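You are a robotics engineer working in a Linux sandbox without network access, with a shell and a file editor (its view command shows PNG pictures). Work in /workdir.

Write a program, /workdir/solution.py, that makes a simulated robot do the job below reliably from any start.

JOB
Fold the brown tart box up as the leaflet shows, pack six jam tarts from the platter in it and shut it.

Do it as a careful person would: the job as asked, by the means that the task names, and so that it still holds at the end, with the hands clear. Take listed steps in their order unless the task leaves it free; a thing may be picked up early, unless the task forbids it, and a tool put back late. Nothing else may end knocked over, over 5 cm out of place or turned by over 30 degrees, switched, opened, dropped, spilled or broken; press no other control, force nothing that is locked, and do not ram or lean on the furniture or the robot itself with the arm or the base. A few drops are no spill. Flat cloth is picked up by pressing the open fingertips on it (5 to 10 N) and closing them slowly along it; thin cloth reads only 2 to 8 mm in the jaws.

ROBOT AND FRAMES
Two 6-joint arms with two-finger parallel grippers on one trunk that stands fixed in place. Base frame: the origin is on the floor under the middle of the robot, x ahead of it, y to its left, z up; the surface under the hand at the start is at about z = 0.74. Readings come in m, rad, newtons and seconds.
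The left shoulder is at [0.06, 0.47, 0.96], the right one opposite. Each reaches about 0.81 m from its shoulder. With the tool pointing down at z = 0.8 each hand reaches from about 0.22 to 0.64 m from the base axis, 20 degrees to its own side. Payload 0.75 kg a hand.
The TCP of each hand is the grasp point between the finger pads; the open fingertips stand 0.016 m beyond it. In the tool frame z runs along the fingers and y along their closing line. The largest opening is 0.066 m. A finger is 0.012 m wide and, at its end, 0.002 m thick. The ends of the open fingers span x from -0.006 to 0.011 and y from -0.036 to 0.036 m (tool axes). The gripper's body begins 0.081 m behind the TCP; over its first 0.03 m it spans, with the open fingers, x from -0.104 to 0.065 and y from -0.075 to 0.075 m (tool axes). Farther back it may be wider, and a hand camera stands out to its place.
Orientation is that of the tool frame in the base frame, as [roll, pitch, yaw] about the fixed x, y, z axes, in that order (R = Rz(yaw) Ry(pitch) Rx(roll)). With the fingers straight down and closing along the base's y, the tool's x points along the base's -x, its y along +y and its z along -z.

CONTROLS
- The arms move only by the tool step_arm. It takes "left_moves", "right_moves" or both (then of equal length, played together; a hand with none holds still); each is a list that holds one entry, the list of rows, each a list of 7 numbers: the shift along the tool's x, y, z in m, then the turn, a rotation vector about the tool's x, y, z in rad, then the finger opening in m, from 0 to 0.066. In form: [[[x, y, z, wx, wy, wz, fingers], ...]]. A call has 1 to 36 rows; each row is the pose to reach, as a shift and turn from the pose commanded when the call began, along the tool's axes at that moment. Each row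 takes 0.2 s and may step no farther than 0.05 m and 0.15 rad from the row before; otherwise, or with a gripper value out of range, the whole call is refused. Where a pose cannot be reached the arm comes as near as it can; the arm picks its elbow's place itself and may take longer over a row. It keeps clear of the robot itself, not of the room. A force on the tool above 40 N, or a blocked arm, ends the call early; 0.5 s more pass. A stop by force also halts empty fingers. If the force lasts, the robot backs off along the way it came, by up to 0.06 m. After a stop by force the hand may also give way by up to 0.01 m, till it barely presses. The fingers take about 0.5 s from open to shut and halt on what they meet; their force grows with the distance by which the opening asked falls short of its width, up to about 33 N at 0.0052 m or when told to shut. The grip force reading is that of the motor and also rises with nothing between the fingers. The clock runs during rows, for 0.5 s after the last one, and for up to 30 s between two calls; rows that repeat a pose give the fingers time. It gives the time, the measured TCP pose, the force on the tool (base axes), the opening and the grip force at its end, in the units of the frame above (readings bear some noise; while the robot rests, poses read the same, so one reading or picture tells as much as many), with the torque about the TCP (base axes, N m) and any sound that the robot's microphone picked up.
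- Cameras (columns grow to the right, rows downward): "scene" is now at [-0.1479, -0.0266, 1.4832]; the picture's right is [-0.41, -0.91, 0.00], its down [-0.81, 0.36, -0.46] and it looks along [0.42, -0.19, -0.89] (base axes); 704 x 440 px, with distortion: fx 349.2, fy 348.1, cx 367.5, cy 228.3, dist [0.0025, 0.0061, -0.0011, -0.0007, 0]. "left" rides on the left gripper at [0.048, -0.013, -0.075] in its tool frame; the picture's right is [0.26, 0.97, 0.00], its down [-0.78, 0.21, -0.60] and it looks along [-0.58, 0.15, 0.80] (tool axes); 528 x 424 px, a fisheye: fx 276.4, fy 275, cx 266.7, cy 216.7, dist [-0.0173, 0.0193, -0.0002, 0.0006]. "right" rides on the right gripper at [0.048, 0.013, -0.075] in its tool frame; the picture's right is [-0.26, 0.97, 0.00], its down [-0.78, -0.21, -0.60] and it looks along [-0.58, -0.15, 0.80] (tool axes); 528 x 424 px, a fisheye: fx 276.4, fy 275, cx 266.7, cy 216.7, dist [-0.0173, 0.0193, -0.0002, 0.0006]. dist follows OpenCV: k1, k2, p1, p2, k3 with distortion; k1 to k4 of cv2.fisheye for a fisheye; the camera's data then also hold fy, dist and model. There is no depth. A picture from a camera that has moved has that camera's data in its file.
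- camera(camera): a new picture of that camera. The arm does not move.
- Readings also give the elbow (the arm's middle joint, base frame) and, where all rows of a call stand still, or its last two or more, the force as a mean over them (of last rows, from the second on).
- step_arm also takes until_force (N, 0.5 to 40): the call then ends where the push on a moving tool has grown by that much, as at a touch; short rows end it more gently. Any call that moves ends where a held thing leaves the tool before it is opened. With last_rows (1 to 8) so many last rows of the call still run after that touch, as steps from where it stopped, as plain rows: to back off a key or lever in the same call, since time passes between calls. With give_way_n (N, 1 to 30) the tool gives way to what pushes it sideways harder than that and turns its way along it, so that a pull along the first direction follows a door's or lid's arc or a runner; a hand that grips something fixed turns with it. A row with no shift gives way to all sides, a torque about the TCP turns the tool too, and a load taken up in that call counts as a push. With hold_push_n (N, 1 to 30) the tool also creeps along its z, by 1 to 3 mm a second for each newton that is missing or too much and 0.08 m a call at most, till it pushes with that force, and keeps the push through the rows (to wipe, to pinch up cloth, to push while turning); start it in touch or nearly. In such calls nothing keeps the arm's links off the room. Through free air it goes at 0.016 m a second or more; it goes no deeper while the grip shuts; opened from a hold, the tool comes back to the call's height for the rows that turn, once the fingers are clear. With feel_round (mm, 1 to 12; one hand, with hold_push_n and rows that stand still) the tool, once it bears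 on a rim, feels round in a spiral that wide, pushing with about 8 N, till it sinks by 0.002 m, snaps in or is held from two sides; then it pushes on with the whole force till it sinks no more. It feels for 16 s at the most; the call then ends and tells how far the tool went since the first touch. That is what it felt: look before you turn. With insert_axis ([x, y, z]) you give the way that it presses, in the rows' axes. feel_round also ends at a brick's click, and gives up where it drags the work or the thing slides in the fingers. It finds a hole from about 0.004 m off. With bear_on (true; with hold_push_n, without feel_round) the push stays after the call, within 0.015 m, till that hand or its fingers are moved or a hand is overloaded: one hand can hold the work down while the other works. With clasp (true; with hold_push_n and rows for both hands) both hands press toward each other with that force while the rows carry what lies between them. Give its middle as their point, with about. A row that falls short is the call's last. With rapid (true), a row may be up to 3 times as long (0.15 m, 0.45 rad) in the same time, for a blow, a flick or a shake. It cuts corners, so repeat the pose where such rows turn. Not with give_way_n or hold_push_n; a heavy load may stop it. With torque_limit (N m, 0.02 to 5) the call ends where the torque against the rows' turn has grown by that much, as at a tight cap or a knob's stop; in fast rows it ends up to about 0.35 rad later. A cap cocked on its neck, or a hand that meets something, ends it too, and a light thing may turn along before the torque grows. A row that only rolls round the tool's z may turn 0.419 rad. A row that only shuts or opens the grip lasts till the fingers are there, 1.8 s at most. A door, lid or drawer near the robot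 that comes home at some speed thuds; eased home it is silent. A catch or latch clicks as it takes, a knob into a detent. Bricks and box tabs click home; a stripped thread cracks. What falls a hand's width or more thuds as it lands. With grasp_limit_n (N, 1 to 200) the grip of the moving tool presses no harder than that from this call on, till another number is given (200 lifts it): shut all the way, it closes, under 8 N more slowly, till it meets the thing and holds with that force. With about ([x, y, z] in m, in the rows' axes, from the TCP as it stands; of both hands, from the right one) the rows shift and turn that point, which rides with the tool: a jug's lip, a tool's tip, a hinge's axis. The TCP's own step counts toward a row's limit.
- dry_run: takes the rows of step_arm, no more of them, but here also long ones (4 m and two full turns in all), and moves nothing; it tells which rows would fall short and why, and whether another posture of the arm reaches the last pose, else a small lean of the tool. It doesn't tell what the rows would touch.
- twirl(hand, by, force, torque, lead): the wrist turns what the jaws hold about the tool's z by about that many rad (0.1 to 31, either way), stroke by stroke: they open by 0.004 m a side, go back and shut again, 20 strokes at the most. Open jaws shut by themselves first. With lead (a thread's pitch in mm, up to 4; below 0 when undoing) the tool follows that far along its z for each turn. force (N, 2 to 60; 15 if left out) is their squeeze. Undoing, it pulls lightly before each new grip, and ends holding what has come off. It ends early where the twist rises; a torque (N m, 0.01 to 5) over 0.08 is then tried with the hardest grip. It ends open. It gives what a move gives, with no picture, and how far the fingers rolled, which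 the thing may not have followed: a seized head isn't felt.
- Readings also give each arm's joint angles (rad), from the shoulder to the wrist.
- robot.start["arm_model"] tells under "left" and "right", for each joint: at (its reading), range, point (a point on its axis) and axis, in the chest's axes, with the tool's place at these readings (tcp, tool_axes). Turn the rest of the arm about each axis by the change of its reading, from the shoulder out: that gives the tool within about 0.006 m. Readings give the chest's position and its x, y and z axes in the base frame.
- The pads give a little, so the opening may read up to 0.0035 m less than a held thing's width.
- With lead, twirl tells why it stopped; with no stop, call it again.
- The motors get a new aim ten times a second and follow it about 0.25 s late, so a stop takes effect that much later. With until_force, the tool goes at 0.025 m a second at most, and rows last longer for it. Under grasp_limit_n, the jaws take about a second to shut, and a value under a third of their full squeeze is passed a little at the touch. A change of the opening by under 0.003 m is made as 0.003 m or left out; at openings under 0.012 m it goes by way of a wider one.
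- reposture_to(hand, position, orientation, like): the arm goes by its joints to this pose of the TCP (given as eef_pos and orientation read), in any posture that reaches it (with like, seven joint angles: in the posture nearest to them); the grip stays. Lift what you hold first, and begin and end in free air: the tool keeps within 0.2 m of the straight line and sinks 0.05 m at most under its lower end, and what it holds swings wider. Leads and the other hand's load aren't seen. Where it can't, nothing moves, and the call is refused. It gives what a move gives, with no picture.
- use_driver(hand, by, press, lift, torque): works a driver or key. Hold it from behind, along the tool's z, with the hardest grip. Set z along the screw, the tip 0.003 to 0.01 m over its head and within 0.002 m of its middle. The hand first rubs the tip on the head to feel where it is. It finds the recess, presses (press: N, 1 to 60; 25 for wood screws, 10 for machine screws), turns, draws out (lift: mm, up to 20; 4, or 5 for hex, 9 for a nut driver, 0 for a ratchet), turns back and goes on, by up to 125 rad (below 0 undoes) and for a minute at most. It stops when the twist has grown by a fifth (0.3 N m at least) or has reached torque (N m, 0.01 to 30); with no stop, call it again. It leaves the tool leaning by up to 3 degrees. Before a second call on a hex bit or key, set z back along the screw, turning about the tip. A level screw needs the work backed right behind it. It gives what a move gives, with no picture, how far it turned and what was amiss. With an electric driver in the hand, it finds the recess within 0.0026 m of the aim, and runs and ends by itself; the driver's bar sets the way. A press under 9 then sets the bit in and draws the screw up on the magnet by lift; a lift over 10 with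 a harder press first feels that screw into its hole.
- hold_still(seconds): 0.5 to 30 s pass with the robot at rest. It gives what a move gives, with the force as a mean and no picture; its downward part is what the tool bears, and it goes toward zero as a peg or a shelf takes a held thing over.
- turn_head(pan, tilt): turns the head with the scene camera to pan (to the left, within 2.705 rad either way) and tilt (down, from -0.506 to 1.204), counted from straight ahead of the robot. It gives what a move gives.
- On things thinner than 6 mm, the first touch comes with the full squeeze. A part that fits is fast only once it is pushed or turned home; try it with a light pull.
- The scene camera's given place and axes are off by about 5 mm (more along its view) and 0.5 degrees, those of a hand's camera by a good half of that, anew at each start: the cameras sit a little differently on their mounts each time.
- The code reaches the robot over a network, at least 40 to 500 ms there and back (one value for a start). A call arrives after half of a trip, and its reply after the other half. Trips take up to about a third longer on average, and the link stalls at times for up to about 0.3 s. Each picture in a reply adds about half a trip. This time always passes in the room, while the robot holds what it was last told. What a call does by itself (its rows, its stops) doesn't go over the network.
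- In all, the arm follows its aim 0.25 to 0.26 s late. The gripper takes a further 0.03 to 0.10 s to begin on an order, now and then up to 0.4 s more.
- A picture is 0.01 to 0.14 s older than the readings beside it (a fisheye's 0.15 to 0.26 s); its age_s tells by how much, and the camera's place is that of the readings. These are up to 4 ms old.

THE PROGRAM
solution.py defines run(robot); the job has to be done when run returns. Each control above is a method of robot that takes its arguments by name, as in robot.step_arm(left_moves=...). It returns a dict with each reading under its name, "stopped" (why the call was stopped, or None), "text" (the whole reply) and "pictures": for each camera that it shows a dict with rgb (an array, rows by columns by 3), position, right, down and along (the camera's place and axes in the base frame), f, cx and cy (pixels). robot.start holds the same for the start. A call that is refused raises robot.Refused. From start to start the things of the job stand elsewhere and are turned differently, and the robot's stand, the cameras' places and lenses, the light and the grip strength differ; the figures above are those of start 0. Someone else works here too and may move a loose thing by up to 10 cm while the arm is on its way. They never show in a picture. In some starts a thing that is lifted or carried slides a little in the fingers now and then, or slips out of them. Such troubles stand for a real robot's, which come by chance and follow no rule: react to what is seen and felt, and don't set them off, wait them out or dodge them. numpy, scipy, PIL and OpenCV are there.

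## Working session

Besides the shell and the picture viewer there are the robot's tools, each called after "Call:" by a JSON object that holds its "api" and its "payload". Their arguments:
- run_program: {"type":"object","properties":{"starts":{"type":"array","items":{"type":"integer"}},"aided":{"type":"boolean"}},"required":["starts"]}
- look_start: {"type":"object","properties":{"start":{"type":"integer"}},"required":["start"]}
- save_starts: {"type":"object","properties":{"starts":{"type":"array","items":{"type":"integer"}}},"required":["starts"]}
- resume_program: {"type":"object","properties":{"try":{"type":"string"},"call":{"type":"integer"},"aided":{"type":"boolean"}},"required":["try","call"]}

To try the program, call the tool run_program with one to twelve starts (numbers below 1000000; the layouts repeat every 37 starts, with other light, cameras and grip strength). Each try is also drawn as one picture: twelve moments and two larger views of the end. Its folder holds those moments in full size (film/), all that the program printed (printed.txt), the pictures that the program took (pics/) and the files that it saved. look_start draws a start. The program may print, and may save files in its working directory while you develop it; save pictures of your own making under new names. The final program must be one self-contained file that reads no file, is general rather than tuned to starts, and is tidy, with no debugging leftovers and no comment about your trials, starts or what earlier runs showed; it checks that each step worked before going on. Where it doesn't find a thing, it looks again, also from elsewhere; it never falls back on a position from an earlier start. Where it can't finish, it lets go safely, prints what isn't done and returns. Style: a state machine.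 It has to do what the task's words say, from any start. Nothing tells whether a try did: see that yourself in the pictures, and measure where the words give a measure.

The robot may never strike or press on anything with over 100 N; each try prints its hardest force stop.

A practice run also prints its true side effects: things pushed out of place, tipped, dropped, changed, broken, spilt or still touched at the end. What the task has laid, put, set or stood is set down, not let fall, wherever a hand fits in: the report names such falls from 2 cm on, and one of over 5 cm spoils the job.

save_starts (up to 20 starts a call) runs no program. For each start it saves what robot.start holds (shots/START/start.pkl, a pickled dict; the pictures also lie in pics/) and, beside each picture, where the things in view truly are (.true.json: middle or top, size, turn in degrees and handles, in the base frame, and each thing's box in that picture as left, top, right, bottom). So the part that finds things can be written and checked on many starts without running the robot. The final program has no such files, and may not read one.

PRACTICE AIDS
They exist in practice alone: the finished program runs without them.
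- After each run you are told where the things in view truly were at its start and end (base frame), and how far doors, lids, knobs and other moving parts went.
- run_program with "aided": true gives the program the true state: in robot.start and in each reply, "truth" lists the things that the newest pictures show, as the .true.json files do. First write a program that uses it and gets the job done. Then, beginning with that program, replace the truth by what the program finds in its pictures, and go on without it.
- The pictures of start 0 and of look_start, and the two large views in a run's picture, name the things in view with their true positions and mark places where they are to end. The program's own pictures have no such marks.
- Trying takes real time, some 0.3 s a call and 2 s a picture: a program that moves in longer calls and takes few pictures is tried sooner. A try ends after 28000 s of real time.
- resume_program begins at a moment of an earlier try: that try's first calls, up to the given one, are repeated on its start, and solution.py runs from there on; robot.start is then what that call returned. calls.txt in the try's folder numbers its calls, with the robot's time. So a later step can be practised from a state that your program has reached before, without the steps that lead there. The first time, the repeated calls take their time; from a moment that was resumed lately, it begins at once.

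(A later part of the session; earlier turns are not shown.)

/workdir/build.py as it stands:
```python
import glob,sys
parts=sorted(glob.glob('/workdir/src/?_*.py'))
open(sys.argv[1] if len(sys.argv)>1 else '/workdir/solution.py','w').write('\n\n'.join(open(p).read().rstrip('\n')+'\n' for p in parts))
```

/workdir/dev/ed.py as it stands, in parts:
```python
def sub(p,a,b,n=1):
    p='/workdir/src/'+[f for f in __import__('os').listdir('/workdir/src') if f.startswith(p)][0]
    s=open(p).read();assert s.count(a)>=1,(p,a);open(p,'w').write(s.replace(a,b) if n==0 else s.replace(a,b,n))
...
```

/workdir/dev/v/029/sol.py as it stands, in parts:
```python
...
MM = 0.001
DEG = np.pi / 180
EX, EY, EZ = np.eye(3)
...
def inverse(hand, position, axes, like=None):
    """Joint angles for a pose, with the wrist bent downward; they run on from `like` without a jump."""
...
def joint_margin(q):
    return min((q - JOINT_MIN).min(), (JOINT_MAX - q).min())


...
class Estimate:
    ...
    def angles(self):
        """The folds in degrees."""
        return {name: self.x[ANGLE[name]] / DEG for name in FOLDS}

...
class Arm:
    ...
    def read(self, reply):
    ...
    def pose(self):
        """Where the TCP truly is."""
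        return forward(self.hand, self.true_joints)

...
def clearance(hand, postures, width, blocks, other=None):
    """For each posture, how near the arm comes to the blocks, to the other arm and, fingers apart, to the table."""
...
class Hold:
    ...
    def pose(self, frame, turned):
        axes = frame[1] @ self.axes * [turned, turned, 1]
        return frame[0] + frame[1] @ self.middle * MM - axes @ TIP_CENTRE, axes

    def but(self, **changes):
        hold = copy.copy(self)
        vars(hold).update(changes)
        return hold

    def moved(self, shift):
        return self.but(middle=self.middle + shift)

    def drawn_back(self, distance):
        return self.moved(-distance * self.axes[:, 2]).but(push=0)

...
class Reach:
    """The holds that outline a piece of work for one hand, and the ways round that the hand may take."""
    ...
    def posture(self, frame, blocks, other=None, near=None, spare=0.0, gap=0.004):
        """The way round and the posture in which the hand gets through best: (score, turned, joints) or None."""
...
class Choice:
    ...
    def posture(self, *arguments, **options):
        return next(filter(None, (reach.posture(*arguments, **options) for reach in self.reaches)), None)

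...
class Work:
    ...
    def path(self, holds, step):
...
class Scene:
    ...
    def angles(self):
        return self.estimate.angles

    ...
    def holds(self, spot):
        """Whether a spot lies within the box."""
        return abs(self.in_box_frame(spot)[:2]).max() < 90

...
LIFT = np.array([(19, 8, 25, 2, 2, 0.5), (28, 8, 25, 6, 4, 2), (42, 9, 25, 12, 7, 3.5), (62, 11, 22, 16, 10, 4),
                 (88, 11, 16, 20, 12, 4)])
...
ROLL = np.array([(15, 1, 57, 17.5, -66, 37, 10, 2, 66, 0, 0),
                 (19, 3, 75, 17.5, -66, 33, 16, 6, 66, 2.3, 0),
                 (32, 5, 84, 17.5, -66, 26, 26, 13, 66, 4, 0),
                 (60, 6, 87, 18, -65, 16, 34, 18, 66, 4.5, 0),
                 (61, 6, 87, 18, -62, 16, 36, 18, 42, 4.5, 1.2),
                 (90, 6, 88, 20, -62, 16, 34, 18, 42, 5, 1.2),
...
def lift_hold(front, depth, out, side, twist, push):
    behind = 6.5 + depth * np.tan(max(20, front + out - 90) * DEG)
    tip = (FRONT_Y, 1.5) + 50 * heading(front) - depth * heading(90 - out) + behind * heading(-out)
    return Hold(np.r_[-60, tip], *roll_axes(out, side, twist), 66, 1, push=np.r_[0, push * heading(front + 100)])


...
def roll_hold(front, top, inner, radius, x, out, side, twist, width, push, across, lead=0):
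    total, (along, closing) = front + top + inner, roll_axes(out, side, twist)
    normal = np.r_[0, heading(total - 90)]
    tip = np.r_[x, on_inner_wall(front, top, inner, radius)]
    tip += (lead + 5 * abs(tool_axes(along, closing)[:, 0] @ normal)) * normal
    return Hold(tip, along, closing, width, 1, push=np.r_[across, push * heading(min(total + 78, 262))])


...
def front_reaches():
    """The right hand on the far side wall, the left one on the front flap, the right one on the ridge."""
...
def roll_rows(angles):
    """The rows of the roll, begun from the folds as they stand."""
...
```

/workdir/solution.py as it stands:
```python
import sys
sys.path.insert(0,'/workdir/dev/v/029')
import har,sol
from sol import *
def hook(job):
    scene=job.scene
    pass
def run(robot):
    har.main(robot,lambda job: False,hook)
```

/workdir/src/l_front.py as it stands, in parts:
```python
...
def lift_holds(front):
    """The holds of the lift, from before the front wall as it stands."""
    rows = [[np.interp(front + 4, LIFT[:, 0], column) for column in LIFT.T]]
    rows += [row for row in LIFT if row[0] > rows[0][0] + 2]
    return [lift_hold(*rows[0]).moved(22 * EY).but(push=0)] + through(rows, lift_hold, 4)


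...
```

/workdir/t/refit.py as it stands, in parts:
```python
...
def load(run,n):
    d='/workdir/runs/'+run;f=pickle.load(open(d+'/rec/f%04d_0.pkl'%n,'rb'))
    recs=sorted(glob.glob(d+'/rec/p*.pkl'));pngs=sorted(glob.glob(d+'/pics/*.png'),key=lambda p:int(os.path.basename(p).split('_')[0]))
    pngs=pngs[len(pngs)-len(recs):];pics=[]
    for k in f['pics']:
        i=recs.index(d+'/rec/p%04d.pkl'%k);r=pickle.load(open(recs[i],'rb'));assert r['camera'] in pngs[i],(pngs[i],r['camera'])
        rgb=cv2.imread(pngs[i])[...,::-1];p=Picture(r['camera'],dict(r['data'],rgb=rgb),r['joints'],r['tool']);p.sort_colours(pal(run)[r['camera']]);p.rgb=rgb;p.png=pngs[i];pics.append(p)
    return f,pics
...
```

```bash
cd /workdir; cat src/j_placing.py; grep -n "Trying\|close_front\|latch_front" runs/166_start110/printed.txt | head -20
```

```text
# ---------------------------------------------------------------- putting the box where the hands reach it

def apart(a, b):
    """How far two places of the box are from each other, a turn counted at the distance of its corners."""
    return np.linalg.norm((np.asarray(a) - b) * [1, 1, 0.2], axis=-1)


def gap_to(thing, frame, angles):
    return thing.distance(box_points(panel_poses(frame, angles))).min() if thing else np.inf


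def room_for_box(scene):
    """A function that tells how far the box would be from the things at a place; below 0 if off the bench."""
    flat, things = box_points(panel_poses(BASE, scene.angles)) - BASE[0], scene.things

    def room(place, nearest=0.0):
        outline = table_frame(place)[0] + flat @ rot_z(place[2]).T
        on_bench = (outline.min(0)[:2] > scene.bench_from).all() and outline[:, 0].min() > nearest
        return min(thing.distance(outline).min() for thing in things) if on_bench else -1

    return room


def suits(scene, reaches, spare=0.0):
    """Whether some work can be done where the box stands."""
    return all(reach.posture(scene.frame, scene.obstacles, spare=spare) for reach in reaches)


def standing_sides(scene):
    return [s for s in SIDES if scene.angles[SIDES[s] + " side"] > 55]


class Stage:
    """Pieces of work that share a place of the box, and the place where the arms do them best, if there is one."""

    def __init__(self, reaches, place=None, leeway=1.0, lid_rises=False):
        self.reaches, self.leeway = reaches, leeway
        self.nearest = (SHOULDER_PLATE.centre + SHOULDER_PLATE.half)[0] * lid_rises
        self.place = place and np.array([place[0], place[1], place[2] * DEG])

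    def choose(self, scene, reaches, thorough=False):
        """The nearest place to the best one that the box can be brought to and that suits some work."""
        start, room, obstacles, reaches = scene.estimate.place, room_for_box(scene), scene.obstacles, list(reaches)
        best = start.copy() if self.place is None else self.place.copy()
        on_the_way = min(room(start), 0.008) - 0.002
        for spare, grid in ((0.012, 0.015), (0.004, 0.015), (0.002, 0.006))[:2 + thorough]:
            turns = np.arange(-0.72, 0.72, 6 * grid) if standing_sides(scene) else [start[2] - best[2]]
            shifts = np.arange(-0.15, 0.151, grid), np.arange(-0.15, 0.151, 0.015)
            places = best + list(itertools.product(*shifts, turns))
            places = places[np.argsort(apart(places, best))]
            for place in places[apart(places, best) < apart(places[0], best) + 0.15]:
                if room(place, self.nearest) < 0.003 + 1.25 * spare:
                    continue
                failed = next((r for r in reaches if not r.posture(table_frame(place), obstacles, spare=spare)), None)
                if failed:
                    reaches.sort(key=lambda reach: reach is not failed)
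                elif all(room(start + (place - start) * t) > on_the_way for t in (0.2, 0.4, 0.6, 0.8)):
                    return place
        return None

    def take_up(self, scene, whole):
        """Brings the box to the best place for the whole stage, pushing things a little aside if it has to."""
        target = self.choose(scene, whole)
        best = scene.frame if self.place is None else table_frame(self.place)
        for name in PUSHES:
            if target is None and name not in scene.pushed and gap_to(getattr(scene, name), best, scene.angles) < 0.06:
                push_aside(scene, name)
                target = self.choose(scene, whole)
        scene.stage, scene.cramped = self, target is None
        if target is not None and (apart(scene.estimate.place, target) > self.leeway or not suits(scene, whole, 0.004)):
            move_box(scene, target)

    def make_room(self, scene, *needed):
        """Sees to it that the box stands where the next piece of work can be done, and if it can be the rest."""
        whole, needed = self.reaches + list(needed), needed or self.reaches
        if scene.stage is not self:
            self.take_up(scene, whole)
        for attempt in range(3):
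            gap = min(gap_to(thing, scene.frame, scene.angles) for thing in scene.things)
            if suits(scene, needed) and (attempt or gap > 0.009 or any(map(scene.holds, scene.tarts))):
                return
            target = None if scene.cramped else self.choose(scene, whole)
            scene.cramped = target is None
            target = self.choose(scene, needed, thorough=True) if scene.cramped else target
            if target is None or apart(target, scene.estimate.place) < 0.005 and suits(scene, needed):
                break
            move_box(scene, target)
        if not suits(scene, needed):
            raise Trouble("there is no room to work on the box")


def sliding(hold, start, target):
    """The holds that take the box from one place to another."""
    shift = np.r_[target[:2] - start[:2], 0] @ rot_z(start[2]) / MM
    turn = wrap(target[2] - start[2]) / DEG
    count = int(max(np.linalg.norm(shift) / 15, abs(turn) / 3.5)) + 2
    return [hold.swung(np.zeros(3), EZ, turn * t).moved(shift * t) for t in np.linspace(0, 1, count)]


def sliding_reach(scene, holds, start, target):
    """The reach of the first of some holds by which the right hand can slide the box, or None."""
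    reaches = [Reach("right", [first.drawn_back(60), first, last, last.drawn_back(60)])
               for first, *_, last in (sliding(hold, start, target) for hold in holds)]
    return next((reach for spare in (0.01, 0.002) for reach in reaches
                 if reach.posture(table_frame(start), scene.obstacles, spare=spare)), None)


def wall_holds(scene):
    return [side_hold(s, min(scene.angles[SIDES[s] + " side"] + bent, 92), y, lean, 20).opened(26 + bent)
            for bent in (0, 10, 20) for s in standing_sides(scene)
            for y, lean in ((-10, 0), (-30, -18), (10, 18), (-35, -35), (45, 0))]


FLOOR_HOLDS = [Hold((0, y, 3.5), -EZ, closing, 60) for y in (0, -50) for closing in (EX, EY)]


def slide_box(scene, target, by_wall):
    """Slides the box with the right hand: by a side wall, or under the fingertips, which can't turn it."""
    start = scene.estimate.place
    target = target if by_wall else np.r_[target[:2], start[2]]
    reach = sliding_reach(scene, wall_holds(scene) if by_wall else FLOOR_HOLDS, start, target)
    if reach is None:
        raise Trouble("the box can't be reached to move it")
    work, hold = Work(scene, reach), reach.holds[1]
    work.approach(reach.holds[0])
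    start, cargo = scene.estimate.place, [scene.in_box_frame(spot) * MM for spot in scene.tarts if scene.holds(spot)]
    scene.tarts = [spot for spot in scene.tarts if not scene.holds(spot)]
    if by_wall:
        way = sliding(hold.but(width=3, grip=0), start, target)
        work.arrive(hold)
        work.take_card(way[0])
        scene.estimate.put_box(target, 6 * MM)
        work.carry(way)
        work.let_go(hold.width, 60)
    else:
        way = sliding(hold, start, np.r_[target[:2], start[2]])
        push = 7 * unit(way[-1].middle - way[0].middle) - 23 * EZ
        work.arrive(hold.drawn_back(5))
        scene.estimate.put_box(target, 10 * MM)
        work.do([hold.but(push=12 * -EZ)] + [hold.but(push=push) for hold in way[:1] + way + way[-1:]], rest=0)
        work.lift_off(100)
    scene.look("right")
    scene.tarts += [scene.frame[0] + scene.frame[1] @ spot for spot in cargo]


def move_box(scene, target):
    """Brings the box to a place; where a side wall can't be held all the way, it is turned nearer to the robot."""
    scene.park("left")
    start, walls, room = scene.estimate.place, wall_holds(scene), room_for_box(scene)
    if sliding_reach(scene, walls, start, target):
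        return slide_box(scene, target, by_wall=True)
    if walls and abs(wrap(target[2] - start[2])) > 3 * DEG:
        for shift in itertools.product(-np.arange(0, 0.13, 0.02), (0, 0.02, -0.02), [0]):
            spot, turned = start + shift, np.r_[(start + shift)[:2], target[2]]
            if min(room(spot), room(turned)) > min(room(start), 0.008) - 0.002 \
                    and sliding_reach(scene, walls, spot, turned):
                if np.any(shift):
                    slide_box(scene, spot, by_wall=False)
                slide_box(scene, turned, by_wall=True)
                break
    if apart(np.r_[target[:2], scene.estimate.place[2]], scene.estimate.place) > 0.003:
        slide_box(scene, target, by_wall=False)


def platter_pushes(platter):
    """The way to push the platter, and holds for shut fingers on its edge, in line with its middle."""
    edge = platter.centre - BASE[0] - min(platter.half[:2] / (abs(platter.axes[1, :2]) + 1e-6)) * EY
    away = unit((platter.centre - shoulder("right")) * (1, 1, 0))
    return EY, [Hold(edge / MM + (0, -4, 5), sind(lean) * away - cosd(lean) * EZ, EY, 0) for lean in (10, 20, 30)]


def leaflet_pushes(leaflet):
    """The way to push the leaflet, and holds for shut fingers low on its face, toward its left end."""
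    face, back = leaflet.centre - BASE[0] + leaflet.axes @ (-0.044, 0.07, -0.07), unit(leaflet.axes[:, 0] * (1, 1, 0))
    return back, [Hold(face / MM, sind(lean) * back - cosd(lean) * EZ, cross(EZ, back), 0) for lean in (48, 40, 32)]


PUSHES = {"leaflet": leaflet_pushes, "platter": platter_pushes}
ASIDE = 40      # how far a thing is pushed to make room, which leaves it about in its place


def stroke(touch, way, depth):
    return [touch.moved(shift * way + rise * EZ)
            for shift, rise in ((-22, 70), (-22, 0), (depth, 0), (depth - 12, 0), (depth - 22, 70))]


def push_aside(scene, name):
    """Pushes the platter or the leaflet in short strokes, and sees after each how far it has gone."""
    scene.park(*HANDS)
    scene.see_things(scene.rig.picture("scene"))
    scene.pushed.add(name)
    start, (way, touches) = getattr(scene, name).centre, PUSHES[name](getattr(scene, name))
    for attempt in range(2):
        blocks = [block for block in box_blocks(scene.estimate.poses()) if block.centre[2] > TABLE_Z + 4 * MM]
        blocks += [SHOULDER_PLATE] + [scene.leaflet] * bool(name == "platter" and scene.leaflet)
        usable = [touch for touch in touches
                  if Reach("right", stroke(touch, way, ASIDE + 20)).posture(BASE, blocks, spare=0.003)]
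        if usable:
            break
        farther = scene.estimate.place - 0.03 * way
        if attempt or room_for_box(scene)(farther) < 0.008:
            return
        move_box(scene, farther)
    depth = gone = 0
    for total in ASIDE * np.array([0.5, 0.85, 1]):
        depth = min(depth + total - gone, ASIDE + 20)
        above, before, *push, lifted = stroke(usable[0], way, depth)
        work = Work(scene, Reach("right", stroke(usable[0], way, ASIDE + 20)), BASE, blocks)
        work.approach(above, look=False)
        work.arrive(before)
        getattr(scene, name).centre = start + total * MM * way
        work.do(push, step=0.006)
        work.do([lifted])
        scene.park("right")
        scene.see_things(scene.rig.picture("scene"))
        gone = np.clip(np.linalg.norm(getattr(scene, name).centre - start) / MM, total - 14, ASIDE)
    scene.look(spread=10 * MM)


# ---------------------------------------------------------------- learning the arms' errors

# Views of the box: the hand camera's place, what it looks at, and its turn.
VIEWS = {"right": (((-100, 80, 200), (0, 60, 0), 35), ((80, 0, 170), (0, 40, 0), -35),
                   ((-50, -250, 200), (0, -200, 0), 75), ((0, -190, 130), (0, -90, 0), 0)),
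         "left": (((0, 280, 240), (0, 80, 0), 0), ((-60, 220, 200), (0, 100, 0), 40),
                  ((-70, 270, 170), (0, 100, 0), -30), ((-110, 210, 130), (-20, 110, 0), 90))}


def view_hold(hand, eye, target, turn):
    """The hold from which a hand's camera has a target just beyond the fingertips."""
    sight = tool_axes(np.array([-0.2, 0.15 * SIDE[hand], 0.9]), EY)
    axes = tool_axes(np.subtract(target, eye), rot_z(turn * DEG) @ EY) @ sight.T
    return Hold(eye + axes @ (-44, 13 * SIDE[hand], 91), axes[:, 2], axes[:, 1], 66)


def calibrate(scene, hand, views):
    """Looks at the box from several postures, which tells how the arm and its camera are off."""
    used = 0
    for view in views:
        reach = Reach(hand, [view_hold(hand, *view)], ways=(1,))
        if not reach.posture(scene.frame, scene.obstacles, gap=0.025):
            continue
        Work(scene, reach).approach(reach.holds[0], look=False)
        pictures = [scene.rig.picture("scene"), scene.rig.picture(hand)]
        scene.estimate.fit_fingers(pictures[1], scene.rig.arms[hand].width)
        fit = Fit(scene.estimate, pictures)
        if fit.agreement()[1] > 0.7:
            used += 1
        else:
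            fit.undo()
            scene.look()
    return used
1:Trying again, as the left hand slid off the inner wall.
2:Trying again, as the left hand can't work there.
```

```bash
cd /workdir; cat > t/both2.py <<'EOF'
import sys,glob,pickle,os
sys.path.insert(0,sorted(glob.glob('/workdir/dev/v/*'))[-1])
import sol
from sol import *
np.set_printoptions(precision=2,suppress=True,linewidth=200)
for f in sys.argv[1:]:
    try: n,job=pickle.load(open(f,'rb'))
    except Exception as e: print(f,e);continue
    sc=job.scene
    L=front_reaches()[1]
    old0=roll_hold(*ROLL[0], lead=12)
    old=Reach('left',[old0.drawn_back(55),old0]+L.holds[2:])
    r=roll_hold(*roll_rows(dict(front=40,top=3,inner=60))[0],lead=12)
    full=Reach('left',L.holds[:2]+[lift_hold(*LIFT[-1]),r.drawn_back(55),r]+L.holds[2:])
    res=[x.posture(sc.frame,sc.obstacles) for x in (old,L,full)]
    res.append(full.posture(sc.frame,sc.obstacles,gap=-0.004))
    if len({bool(x) for x in res})>1 or (res[0] and res[0][0]<0.1):
        print(f.split('/')[-3],os.path.basename(f)[:4],(sc.estimate.place/[MM,MM,DEG]).round(),[x and (round(x[0],2),x[1]) for x in res])
EOF
ls runs/166_*/ck/*close_front* runs/15[125]_*/ck/*close_front* | xargs -P 2 -n 40 python t/both2.py | sort; grep -n "def inverse" -A45 src/a_geometry.py; grep -n "def travel" -A25 src/i_scene.py
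```

```text
155_start36 0347 [ 410. -203.  -15.] [(np.float64(0.1), 1), None, None, (np.float64(0.03), 1)]
155_start56 0421 [ 429. -185.  -12.] [(np.float64(0.06), 1), None, None, (np.float64(0.05), 1)]
155_start56 0457 [ 422. -191.  -15.] [(np.float64(0.08), 1), None, None, (np.float64(0.07), 1)]
155_start56 0486 [ 418. -193.  -14.] [(np.float64(0.06), 1), (np.float64(0.08), 1), (np.float64(0.08), 1), (np.float64(0.08), 1)]
155_start56 0508 [ 414. -195.  -13.] [(np.float64(0.06), 1), None, None, (np.float64(0.06), 1)]
155_start67 0385 [ 409. -189.   -8.] [(np.float64(0.08), 1), None, None, (np.float64(0.02), 1)]
166_start110 0347 [ 413. -206.  -14.] [(np.float64(0.09), 1), (np.float64(0.02), 1), (np.float64(0.02), 1), (np.float64(0.02), 1)]
166_start110 0383 [ 409. -208.  -13.] [(np.float64(0.07), 1), (np.float64(0.02), 1), (np.float64(0.02), 1), (np.float64(0.02), 1)]
166_start110 0396 [ 409. -207.  -13.] [(np.float64(0.07), 1), (np.float64(0.02), 1), (np.float64(0.02), 1), (np.float64(0.02), 1)]
94:def inverse(hand, position, axes, like=None):
95-    """Joint angles for a pose, with the wrist bent downward; they run on from `like` without a jump."""
96-    k = -SIDE[hand]
97-    w = position - axes[:, 2] * WRIST_TO_TCP - shoulder(hand)
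98-    a, crank = np.linalg.norm(UPPER_ARM), np.arctan2(UPPER_ARM[0], UPPER_ARM[2])
99-    bend = np.arccos(np.clip((w @ w - a * a - FOREARM ** 2) / (2 * a * FOREARM), -1, 1))
100-    yaw = np.arctan2(w[1], w[0])
101-    q1 = (np.arctan2(np.hypot(w[0], w[1]), w[2]) - crank
102-          - np.arctan2(FOREARM * np.sin(bend), a + FOREARM * np.cos(bend)))
103-    q2 = bend + crank
104-    m = (rot_z(yaw) @ rot_y(q1 + q2)).T @ axes
105-    q = np.array([k * yaw, q1, q2, k * np.arctan2(m[1, 2], m[0, 2]), np.arccos(np.clip(m[2, 2], -1, 1)),
106-                  k * np.arctan2(m[2, 1], -m[2, 0])])
107-    return q if like is None else like + wrap(q - like)
108-
109-
110-def joint_margin(q):
111-    return min((q - JOINT_MIN).min(), (JOINT_MAX - q).min())
112-
113-
114-def gravity_torque(hand, q):
115-    """Rough torque of the links' weight about each joint."""
116-    _, axes, points, joint_axes = chain(hand, q)
117-    masses = ((0.8, (points[1] + points[2]) / 2, 2), (0.9, 0.4 * points[2] + 0.6 * points[3], 3),
118-              (0.9, points[3] + 0.09 * axes[:, 2], 6))
119-    torque = np.zeros(6)
120-    for mass, centre, joints in masses:
121-        torque[:joints] += (cross(centre - points, -9.8 * mass * EZ) * joint_axes).sum(1)[:joints]
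122-    return torque
123-
59:    def travel(self, hand, goal, grip=None):
60-        arm = self.rig.arms[hand]
61-        blocks = self.obstacles + [TABLE] + box_blocks(self.estimate.poses())
62-        route = find_route(hand, arm.aimed_joints, goal, max(arm.width, grip or 0), blocks, self.other_arm(hand))
63-        stopped = self.rig.play({hand: [(q, grip, 0) for q in route]}, rest=2, grasp_limit_n=FIRM)
64-        if stopped:
65-            raise Trouble(f"the {hand} hand was stopped on its way ({stopped})")
66-
67-    def park(self, *hands):
68-        if "left" in hands:
69-            self.let_box_go()
70-        for hand in hands:
71-            if abs(self.rig.arms[hand].aimed_joints - PARK[hand]).max() > 0.2:
72-                self.travel(hand, PARK[hand], OPEN)
73-
74-    def let_box_go(self):
75-        if self.steady:
76-            (work, _), self.steady = self.steady, None
77-            work.lift_off(90)
78-
79-    def withdraw(self):
80-        """Lets go of everything and draws both hands back, whatever they were doing."""
81-        self.steady = None
82-        for hand in HANDS[::-1]:
83-            arm = self.rig.arms[hand]
84-            position, axes = arm.pose
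```

```bash
cd /workdir; cat > t/both3.py <<'EOF'
import sys,glob,pickle,os
sys.path.insert(0,sorted(glob.glob('/workdir/dev/v/*'))[-1])
import sol
from sol import *
np.set_printoptions(precision=1,suppress=True,linewidth=200)
for f in sys.argv[1:]:
    n,job=pickle.load(open(f,'rb'))
    sc=job.scene
    L=front_reaches()[1]
    old0=roll_hold(*ROLL[0], lead=12)
    print(f,{k:round(sc.angles[k]) for k in ('front','top','inner')})
    for name,h in (('old back',old0.drawn_back(55)),('old',old0),('new back',L.holds[0]),('new',L.holds[1]),('roll2',L.holds[2]),('astride',L.holds[-2]),('astr back',L.holds[-1])):
        q=inverse('left',*h.pose(sc.frame,1))
        print('  ',name,h.middle,'slack %.2f'%joint_margin(q),[(type(b).__name__ if b is not sc.platter else 'platter' if b is not sc.leaflet else 'leaflet',round(1000*clearance('left',[q],h.width*MM,[b])[0])) for b in sc.obstacles if clearance('left',[q],h.width*MM,[b])[0]<0.025])
EOF
python t/both3.py runs/155_start36/ck/0347*close_front* runs/155_start56/ck/0421*close_front* runs/155_start67/ck/0385*close_front* runs/166_start110/ck/0347*close_front*; sed -n 1,58p src/i_scene.py
```

```text
runs/155_start36/ck/0347_527.4_close_front.pkl {'front': 14, 'top': 1, 'inner': 57}
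   old back [-106.3  201.6   66.3] slack 0.64 []
   old [-98.7 168.8  22.8] slack 0.48 [('platter', 14), ('Tart', 24), ('Tart', 12)]
   new back [-95.  202.2  64.9] slack 0.55 []
   new [-93.  174.7   6. ] slack 0.38 [('platter', 2), ('Tart', 12)]
   roll2 [-95.5 125.9  36.8] slack 0.48 []
   astride [-50.   90.3  11.3] slack 0.10 []
   astr back [-77.4 102.2  74.8] slack 0.33 []
runs/155_start56/ck/0421_681.1_close_front.pkl {'front': 13, 'top': 1, 'inner': 59}
   old back [-106.3  201.6   66.3] slack 0.66 []
   old [-98.7 168.8  22.8] slack 0.50 [('platter', 12), ('Tart', 5), ('Tart', 23)]
   new back [-95.  202.2  64.9] slack 0.58 []
   new [-93.  174.7   6. ] slack 0.41 [('platter', 1), ('Tart', 5), ('Tart', 23)]
   roll2 [-95.5 125.9  36.8] slack 0.50 []
   astride [-50.   90.3  11.3] slack 0.14 []
   astr back [-77.4 102.2  74.8] slack 0.36 []
runs/155_start67/ck/0385_678.6_close_front.pkl {'front': 35, 'top': 13, 'inner': 71}
   old back [-106.3  201.6   66.3] slack 0.71 []
   old [-98.7 168.8  22.8] slack 0.54 [('platter', 7), ('Tart', 11)]
   new back [-95.  202.2  64.9] slack 0.63 []
   new [-93.  174.7   6. ] slack 0.46 [('platter', -2), ('Tart', 1)]
   roll2 [-95.5 125.9  36.8] slack 0.51 []
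   astride [-50.   90.3  11.3] slack 0.15 [('Block', 19)]
   astr back [-77.4 102.2  74.8] slack 0.36 []
runs/166_start110/ck/0347_537.4_close_front.pkl {'front': 13, 'top': 1, 'inner': 58}
   old back [-106.3  201.6   66.3] slack 0.63 []
   old [-98.7 168.8  22.8] slack 0.47 [('platter', 16), ('Tart', 24), ('Tart', 14)]
   new back [-95.  202.2  64.9] slack 0.54 []
   new [-93.  174.7   6. ] slack 0.37 [('platter', 4), ('Tart', 14)]
   roll2 [-95.5 125.9  36.8] slack 0.47 []
   astride [-50.   90.3  11.3] slack 0.08 []
   astr back [-77.4 102.2  74.8] slack 0.31 []
# ---------------------------------------------------------------- what stands on the table

PARK = {hand: inverse(hand, np.array([0.30, 0.47 * SIDE[hand], 1.07]), DOWN) for hand in HANDS}
GAZES = ((0.42, -0.14), (0.42, -0.4), (0.42, 0.12))         # spots on the bench that the head turns to
REFOLD = {"top": 3, "lid": 4}       # how much less than the other folds these may change unforeseen


class Scene:
    """The box, the things around it, and the ways between them."""

    def __init__(self, robot):
        self.rig = Rig(robot)
        self.estimate = self.rig.estimate
        self.platter = self.leaflet = None
        self.tarts = []
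        self.pushed = set()     # the things that have been pushed aside
        self.pinches = collections.Counter()    # how often each side wall has been pinched, and in which way
        self.bench_from = (0.245, -0.72)        # the box is safe on the bench this near and this far to the right
        self.clamp = None       # the left hand's work while it holds the front wall together
        self.stage = None       # the stage of the work that the box has been placed for
        self.cramped = False    # whether no one place suits all of that stage
        self.steady = None      # the left hand's work while it holds the box down, and the count of stops before it

    @property
    def frame(self):
        return table_frame(self.estimate.place)

    @property
    def angles(self):
        return self.estimate.angles

    @property
    def things(self):
        """What stands on the bench beside the box."""
        return ([thing for thing in (self.platter, self.leaflet) if thing]
                + [Tart(spot) for spot in self.tarts if not self.holds(spot)])

    @property
    def obstacles(self):
        return [SHOULDER_PLATE] + self.things + [Tart(spot) for spot in self.tarts if self.holds(spot)]

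    def holds(self, spot):
        """Whether a spot lies within the box."""
        return abs(self.in_box_frame(spot)[:2]).max() < 90

    def in_box_frame(self, point):
        origin, axes = self.frame
        return (point - origin) @ axes / MM

    def expect(self, folds):
        """Takes note of the angle that each of some folds is about to have, and by how much it may differ."""
        for fold, (angle, spread) in folds.items():
            self.estimate.expect(fold, angle, spread)

    def other_arm(self, hand):
        arm = self.rig.arms[OTHER[hand]]
        return arm_points(arm.hand, arm.true_joints, arm.width)
```

```bash
cd /workdir; python - <<'EOF'
import sys
sys.path.insert(0,'/workdir/dev')
from ed import *
sub('l','.moved(22 * EY).but(push=0)]','.moved(13 * EY).but(push=0)]')
EOF
python mk.py "job.state is latch_front or job.runs[close_front]>=1" "import x23; x23.watch()"; ls runs/166_*/ck/*close_front* runs/15[125]_*/ck/*close_front* | xargs -P 2 -n 40 python t/both2.py | sort; cat dev/x23.py; cat t/rl.sh
```

```text
/workdir/dev/v/030
155_start36 0347 [ 410. -203.  -15.] [(np.float64(0.1), 1), (np.float64(0.07), 1), (np.float64(0.07), 1), (np.float64(0.07), 1)]
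155_start56 0421 [ 429. -185.  -12.] [(np.float64(0.06), 1), (np.float64(0.1), 1), (np.float64(0.1), 1), (np.float64(0.1), 1)]
155_start56 0457 [ 422. -191.  -15.] [(np.float64(0.08), 1), (np.float64(0.11), 1), (np.float64(0.11), 1), (np.float64(0.11), 1)]
155_start56 0486 [ 418. -193.  -14.] [(np.float64(0.06), 1), (np.float64(0.11), 1), (np.float64(0.11), 1), (np.float64(0.11), 1)]
155_start56 0508 [ 414. -195.  -13.] [(np.float64(0.06), 1), (np.float64(0.09), 1), (np.float64(0.09), 1), (np.float64(0.09), 1)]
155_start67 0385 [ 409. -189.   -8.] [(np.float64(0.08), 1), None, None, (np.float64(0.05), 1)]
166_start110 0347 [ 413. -206.  -14.] [(np.float64(0.09), 1), (np.float64(0.06), 1), (np.float64(0.06), 1), (np.float64(0.06), 1)]
166_start110 0383 [ 409. -208.  -13.] [(np.float64(0.07), 1), (np.float64(0.08), 1), (np.float64(0.08), 1), (np.float64(0.08), 1)]
166_start110 0396 [ 409. -207.  -13.] [(np.float64(0.07), 1), (np.float64(0.08), 1), (np.float64(0.08), 1), (np.float64(0.08), 1)]
"""Logs the true folds after each part of the roll."""
import har,sol,traceback
from sol import *
def watch(cams=('scene','left')):
    odo=Work.do
    def do(self,holds,*a,**k):
        f=[f for f in traceback.extract_stack()[:-1] if f.name not in('do','carry','arrive')][-1]
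        r=odo(self,holds,*a,**k)
        if ('roll' in f.name or 'lift_f' in f.name) and self.hand=='left' and k.get('rest',1)==1:
            har.SPY.fresh={}
            for c in cams: har.SPY.camera(camera=c)
            A,b=har.truth_now()
            har.log('  TRUE',' '.join(har.short(n)+'%.0f'%A[n] for n in FOLDS if n in A and 'wing' not in n and n not in('lid','flap') and 'back' not in n),'tip',self.fingertip(1),'aim',self.last.middle+self.last.width/2*self.last.axes[:,1],'' if b is None else (b-np.r_[self.frame[0][:2],np.arctan2(self.frame[1][1,0],self.frame[1][0,0]),0])/[MM,MM,DEG,1])
        return r
    Work.do=do
def vary(**cols):
    names='front top inner radius x out side twist width push across'.split()
    for k,v in cols.items(): sol.ROLL[:len(v),names.index(k)]=v
#!/bin/bash
for d in "$@"; do echo == $d; sed -n '/> roll_front_wall/,$p' $d/log.txt | grep -E "do l|PRINT|TRUE|Error" | sed 's/roll_front_wall//' | awk '/do l/{m=$0; sub(/.*miss/,"miss",m); next} /TRUE/{t=$0; sub(/ *[0-9]+ +[0-9.]+ +TRUE/,"",t); sub(/aim \[[^]]*\]/,"box",t); print t, m; next} {print}' | cut -c1-170 | head -${N:-12}; done
```

Call:
{"api": "resume_program", "payload": {"try": "166_start91", "call": 391, "aided": true}}

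```text
start 91: the program ran to its end; ended at 619 s after 55 calls; force stops 0; side effects: tart box front is still touched; tart box inner is still touched; picture: runs/174_start91/film.png
truly, at the start (base frame, m): brown tart box middle [0.438, -0.087, 0.741], turned 179.0 degrees; jam tart middle [0.363, 0.246, 0.761], turned 160.0 degrees; brown tart box inside top [0.438, -0.089, 0.743], turned 179.0 degrees; jam tart middle [0.557, 0.246, 0.761], turned 162.0 degrees; jam tart middle [0.482, 0.208, 0.761], turned 120.0 degrees; jam tart middle [0.524, 0.322, 0.761], turned 150.0 degrees; jam tart middle [0.441, 0.285, 0.761], turned 137.0 degrees; jam tart middle [0.398, 0.167, 0.761], turned -163.0 degrees; brown tart box right side middle [0.32, -0.085, 0.741], turned to 0.0 degrees (shut 90.0, open 0.0); brown tart box right front ear middle [0.322, 0.04, 0.741], turned to 0.0 degrees (shut 90.0, open 0.0); platter middle [0.461, 0.245, 0.745], turned 116.0 degrees; brown tart box right back ear middle [0.318, -0.208, 0.741], turned to 0.0 degrees (shut 90.0, open 0.0); brown tart box front wall middle [0.44, 0.036, 0.741], turned to -0.0 degrees (shut 90.0, open 0.0); brown tart box wall top middle [0.44, 0.061, 0.741], turned to 0.0 degrees (shut 90.0, open 0.0); brown tart box inner wall middle [0.441, 0.085, 0.741], turned to 0.0 degrees (shut 90.0, open 0.0); brown tart box back wall middle [0.436, -0.21, 0.741], turned to -0.0 degrees (shut 90.0, open 0.0)
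truly, at the end (base frame, m): brown tart box middle [0.421, -0.193, 0.747], turned 171.0 degrees; jam tart middle [0.363, 0.246, 0.761], turned 160.0 degrees; brown tart box inside top [0.42, -0.195, 0.749], turned 171.0 degrees; jam tart middle [0.557, 0.246, 0.761], turned 162.0 degrees; jam tart middle [0.482, 0.208, 0.761], turned 120.0 degrees; jam tart middle [0.524, 0.322, 0.761], turned 150.0 degrees; jam tart middle [0.441, 0.285, 0.761], turned 137.0 degrees; brown tart box left back ear middle [0.476, -0.301, 0.774], turned to 86.8 degrees (shut 90.0, open 0.0); brown tart box wall top middle [0.436, -0.094, 0.786], turned to 57.6 degrees (shut 90.0, open 0.0); brown tart box inner wall middle [0.436, -0.098, 0.767], turned to 121.5 degrees (shut 90.0, open 0.0); brown tart box front wall middle [0.437, -0.092, 0.763], turned to 90.7 degrees (shut 90.0, open 0.0); brown tart box left side middle [0.516, -0.207, 0.769], turned to 90.7 degrees (shut 90.0, open 0.0); brown tart box right side middle [0.325, -0.177, 0.769], turned to 87.4 degrees (shut 90.0, open 0.0); brown tart box back wall middle [0.402, -0.312, 0.763], turned to 24.8 degrees (shut 90.0, open 0.0); brown tart box left front ear middle [0.505, -0.106, 0.763], turned to 89.9 degrees (shut 90.0, open 0.0); brown tart box left lid wing middle [0.492, -0.436, 0.817], turned to 0.0 degrees (shut 90.0, open 0.0)
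truly, parts that move: brown tart box right side turns from 90 (shut) to 0 (open) degrees: 0 at the start, 0 to 91.2 on the way, 87.4 at the end; brown tart box right front ear turns from 90 (shut) to 0 (open) degrees: 0 at the start, 0 to 90 on the way, 90 at the end; brown tart box right back ear turns from 90 (shut) to 0 (open) degrees: 0 at the start, 0 to 85.7 on the way, 85.7 at the end; brown tart box front wall turns from 90 (shut) to 0 (open) degrees: -0 at the start, -0 to 90.7 on the way, 90.7 at the end; brown tart box wall top turns from 90 (shut) to 0 (open) degrees: 0 at the start, 0 to 57.6 on the way, 57.6 at the end; brown tart box inner wall turns from 90 (shut) to 0 (open) degrees: 0 at the start, 0 to 126.7 on the way, 121.5 at the end; brown tart box back wall turns from 90 (shut) to 0 (open) degrees: -0 at the start, -0 to 25 on the way, 24.8 at the end; brown tart box left front ear turns from 90 (shut) to 0 (open) degrees: 62.1 at the start, 62.1 to 90.1 on the way, 89.9 at the end
```

Call:
{"api": "resume_program", "payload": {"try": "166_start94", "call": 350, "aided": true}}

```text
start 94: the program ran to its end; ended at 725 s after 59 calls; force stops 0; side effects: tart box front is still touched; tart box inner is still touched; picture: runs/175_start94/film.png
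truly, at the start (base frame, m): brown tart box middle [0.407, -0.183, 0.741], turned 149.0 degrees; jam tart middle [0.454, 0.107, 0.761], turned -79.0 degrees; brown tart box inside top [0.407, -0.184, 0.743], turned 149.0 degrees; jam tart middle [0.381, 0.154, 0.761], turned -102.0 degrees; jam tart middle [0.356, 0.273, 0.761], turned -77.0 degrees; jam tart middle [0.306, 0.206, 0.761], turned -89.0 degrees; jam tart middle [0.426, 0.229, 0.761], turned -119.0 degrees; jam tart middle [0.504, 0.177, 0.761], turned -42.0 degrees; brown tart box right front ear middle [0.37, -0.015, 0.741], turned to 0.0 degrees (shut 90.0, open 0.0); brown tart box right side middle [0.306, -0.123, 0.741], turned to 0.0 degrees (shut 90.0, open 0.0); brown tart box front wall middle [0.47, -0.077, 0.741], turned to -0.0 degrees (shut 90.0, open 0.0); brown tart box wall top middle [0.483, -0.055, 0.741], turned to 0.0 degrees (shut 90.0, open 0.0); brown tart box inner wall middle [0.495, -0.034, 0.741], turned to 0.0 degrees (shut 90.0, open 0.0); brown tart box right back ear middle [0.244, -0.228, 0.741], turned to 0.0 degrees (shut 90.0, open 0.0); platter middle [0.405, 0.191, 0.745], turned -123.0 degrees; brown tart box back wall middle [0.345, -0.289, 0.741], turned to -0.0 degrees (shut 90.0, open 0.0)
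truly, at the end (base frame, m): brown tart box middle [0.411, -0.193, 0.746], turned 172.0 degrees; jam tart middle [0.454, 0.107, 0.761], turned -79.0 degrees; brown tart box inside top [0.41, -0.195, 0.748], turned 172.0 degrees; jam tart middle [0.381, 0.154, 0.761], turned -102.0 degrees; jam tart middle [0.306, 0.206, 0.761], turned -89.0 degrees; jam tart middle [0.426, 0.229, 0.761], turned -119.0 degrees; jam tart middle [0.504, 0.177, 0.761], turned -42.0 degrees; brown tart box left back ear middle [0.468, -0.3, 0.772], turned to 88.9 degrees (shut 90.0, open 0.0); brown tart box wall top middle [0.424, -0.094, 0.786], turned to 58.3 degrees (shut 90.0, open 0.0); brown tart box inner wall middle [0.424, -0.098, 0.767], turned to 120.9 degrees (shut 90.0, open 0.0); brown tart box front wall middle [0.425, -0.092, 0.763], turned to 90.6 degrees (shut 90.0, open 0.0); brown tart box left side middle [0.506, -0.205, 0.768], turned to 91.1 degrees (shut 90.0, open 0.0); brown tart box right side middle [0.314, -0.178, 0.768], turned to 87.5 degrees (shut 90.0, open 0.0); brown tart box back wall middle [0.394, -0.313, 0.761], turned to 24.4 degrees (shut 90.0, open 0.0); brown tart box left front ear middle [0.493, -0.104, 0.763], turned to 89.9 degrees (shut 90.0, open 0.0); brown tart box left lid wing middle [0.487, -0.435, 0.814], turned to 0.6 degrees (shut 90.0, open 0.0)
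truly, parts that move: brown tart box right front ear turns from 90 (shut) to 0 (open) degrees: 0 at the start, 0 to 90 on the way, 90 at the end; brown tart box right side turns from 90 (shut) to 0 (open) degrees: 0 at the start, 0 to 92.1 on the way, 87.5 at the end; brown tart box front wall turns from 90 (shut) to 0 (open) degrees: -0 at the start, -0 to 90.7 on the way, 90.6 at the end; brown tart box wall top turns from 90 (shut) to 0 (open) degrees: 0 at the start, 0 to 58.3 on the way, 58.3 at the end; brown tart box inner wall turns from 90 (shut) to 0 (open) degrees: 0 at the start, 0 to 126 on the way, 120.9 at the end; brown tart box right back ear turns from 90 (shut) to 0 (open) degrees: 0 at the start, 0 to 88.2 on the way, 88.1 at the end; brown tart box back wall turns from 90 (shut) to 0 (open) degrees: -0 at the start, -0 to 24.8 on the way, 24.4 at the end; brown tart box left front ear turns from 90 (shut) to 0 (open) degrees: 60 at the start, 60 to 90.1 on the way, 89.9 at the end
```

```bash
cd /workdir; N=20 t/rl.sh runs/174_* runs/175_*; awk 'length>120' src/*.py; python build.py; cp solution.py dev/cand_176.py; rm -rf dev/src_176; cp -r src dev/src_176; python -m pyflakes solution.py 2>&1 | head; python -c "import ast;ast.parse(open('solution.py').read())"; grep -nE "open\(|pickle|truth|sys\.path|/workdir" solution.py; head -30 solution.py; wc -l solution.py; ls runs | sed 's/.*start//' | sort -n | uniq | tr '\n' ' '
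```

```text
== runs/174_start91
 fro13 top1 inn59 fs73 ffe62 ns71 nfe64 tip [-60.7 166.1   5.9] box [-1.8 -3.   0.2  0. ] miss [-0.4 -1.  -0.5] w 65.5/66 sq 0 F [-4.  3.  1.]
 fro84 top1 inn57 fs73 ffe88 ns66 nfe88 tip [-56.4 113.6  40. ] box [-1.8 -4.   0.2  0. ] miss [3.8 2.7 2. ] w 65.9/66 sq 0 F [-3.  8.  3.]
 fro41 top1 inn57 fs73 ffe68 ns66 nfe64 tip [-65.9 153.6  54. ] box [-1.  -4.5 -0.1  0. ] miss [ 0.2  1.2 -0.9] w 65.7/66 sq 0 F [-2.  3.  1.]
 fro70 top4 inn74 fs73 ffe82 ns66 nfe80 tip [-66.4 109.5  53.7] box [-1.  -4.5 -0.1  0. ] miss [-1.4 -1.1 -0.6] w 65.9/66 sq 1 F [-2.  6.  3.]
 fro91 top7 inn82 fs90 ffe90 ns91 nfe90 tip [-63.9  81.6  52.7] box [-1.  -4.5 -0.1  0. ] miss [-1.9  0.8 -1.2] w 42.0/42 sq 2 F [-6.  9.  6.]
 fro91 top7 inn101 fs90 ffe90 ns91 nfe90 tip [-62.6  74.4  46.1] box [-1.  -4.5 -0.1  0. ] miss [-0.9 -1.4 -1. ] w 41.8/41 sq 1 F [-3.  4.  6.]
 fro82 top7 inn100 fs90 ffe89 ns81 nfe88 tip [-62.6  77.5  47.7] box [-1.  -4.5 -0.1  0. ] miss [-0.3 -0.3  2.9] w 65.3/66 sq 1 F [ 3. -4.  2.]
 fro85 top7 inn104 fs90 ns82 nfe89 tip [-64.3  74.4  44.3] box [-1.  -4.5 -0.1  0. ] miss [-2.3 -3.1  1.8] w 34.2/34 sq 1 F [-3.  3.  6.]
 fro90 top25 inn127 fs90 ns86 nfe90 tip [-62.7  84.   27.6] box [-1.  -3.5 -0.1  0. ] miss [-0.7 -6.4  4.8] w 18.1/10 sq 10 F [-0.  1.  6.]
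 fro91 top49 inn125 fs90 ffe90 ns87 nfe90 tip [-62.5  92.8  25.8] box [-1.  -3.5 -0.1  0. ] miss [-0.5 -2.  -0.4] w 9.2/0 sq 33 F [ 1. -1.  6.]
== runs/175_start94
 fro14 top5 inn54 fs74 ffe60 ns70 nfe64 tip [-61.3 167.7   4.9] box [ 3.6 -3.3  0.5  0. ] miss [-1.2  0.6 -1.7] w 65.8/66 sq 0 F [-2.  3.  2.]
 fro83 top5 inn53 fs74 ffe87 ns65 nfe88 tip [-54.5 112.8  40.5] box [ 3.6 -4.3  1.5  0. ] miss [5.6 2.  2.5] w 66.0/66 sq 0 F [-2.  8.  3.]
 fro42 top5 inn53 fs74 ffe70 ns65 nfe64 tip [-65.4 151.3  57.1] box [ 3.  -3.9  1.1  0. ] miss [ 0.7 -0.   1.2] w 65.8/66 sq 0 F [-1.  3.  2.]
 fro70 top7 inn68 fs74 ffe83 ns64 nfe81 tip [-65.8 110.1  54.2] box [ 3.  -3.9  1.1  0. ] miss [-0.9 -0.4 -0.3] w 66.0/66 sq 0 F [-1.  5.  3.]
 fro91 top12 inn77 fs91 ffe90 ns92 nfe90 tip [-63.6  81.7  53.4] box [ 3.  -4.9  1.1  0. ] miss [-1.9  0.8 -0.6] w 42.7/42 sq 2 F [-6.  9.  7.]
 fro91 top12 inn95 fs91 ffe90 ns92 nfe90 tip [-62.3  74.   47.7] box [ 3.  -4.9  1.1  0. ] miss [-0.9 -1.8  0.4] w 42.4/41 sq 1 F [-4.  5.  7.]
 fro84 top12 inn95 fs91 ffe89 ns80 nfe89 tip [-61.9  76.7  48.3] box [ 3.  -4.9  1.1  0. ] miss [ 0.5 -1.6  3.5] w 65.0/66 sq 1 F [ 2. -3.  3.]
 fro86 top12 inn102 fs91 ffe89 ns81 nfe89 tip [-63.9  74.7  43.7] box [ 3.  -3.9  0.1  0. ] miss [-1.9 -4.1  1.2] w 34.2/34 sq 1 F [-2.  3.  6.]
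 fro90 top24 inn126 fs91 ffe90 ns86 nfe90 tip [-62.8  82.6  29.5] box [ 3.  -3.9  0.1  0. ] miss [-0.8 -7.4  6.8] w 18.8/10 sq 9 F [0. 0. 7.]
 fro91 top48 inn125 fs91 ffe90 ns87 nfe90 tip [-62.8  90.5  27.1] box [ 3.  -3.9  0.1  0. ] miss [-0.8 -3.5  0.8] w 10.7/0 sq 20 F [ 1. -1.  6.]
 fro91 top53 inn123 fs91 ffe90 ns87 nfe90 tip [-62.8  92.2  26.4] box [ 3.  -3.9  0.1  0. ] miss [-0.8 -2.8  0.2] w 8.8/0 sq 33 F [ 1. -0.  6.]
python3.13: No module named pyflakes
2756:def lid_stands_open(scene):
2990:    if lid_stands_open(scene):
import collections
import copy
import itertools

import cv2
import numpy as np
from scipy.linalg import block_diag
from scipy.spatial import cKDTree
from scipy.spatial.transform import Rotation

# ---------------------------------------------------------------- geometry

MM = 0.001
DEG = np.pi / 180
EX, EY, EZ = np.eye(3)
TABLE_Z = 0.74


def unit(v):
    v = np.asarray(v, float)
    return v / (np.linalg.norm(v, axis=-1, keepdims=True) + 1e-12)


def cross(a, b):
    a, b = np.asarray(a), np.asarray(b)
    return a[..., [1, 2, 0]] * b[..., [2, 0, 1]] - a[..., [2, 0, 1]] * b[..., [1, 2, 0]]


def rot(vector):
    return cv2.Rodrigues(np.asarray(vector, float))[0]
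3068 solution.py
0 1 2 3 4 5 6 7 8 9 10 11 12 13 14 15 16 17 18 19 20 21 22 23 24 25 26 27 28 29 30 31 32 33 34 35 36 37 49 50 56 59 67 68 69 75 76 77 78 79 80 81 82 83 84 85 86 87 88 89 90 91 92 93 94 95 96 97 98 99 101 102 103 104 105 106 107 108 109 110 111 
```

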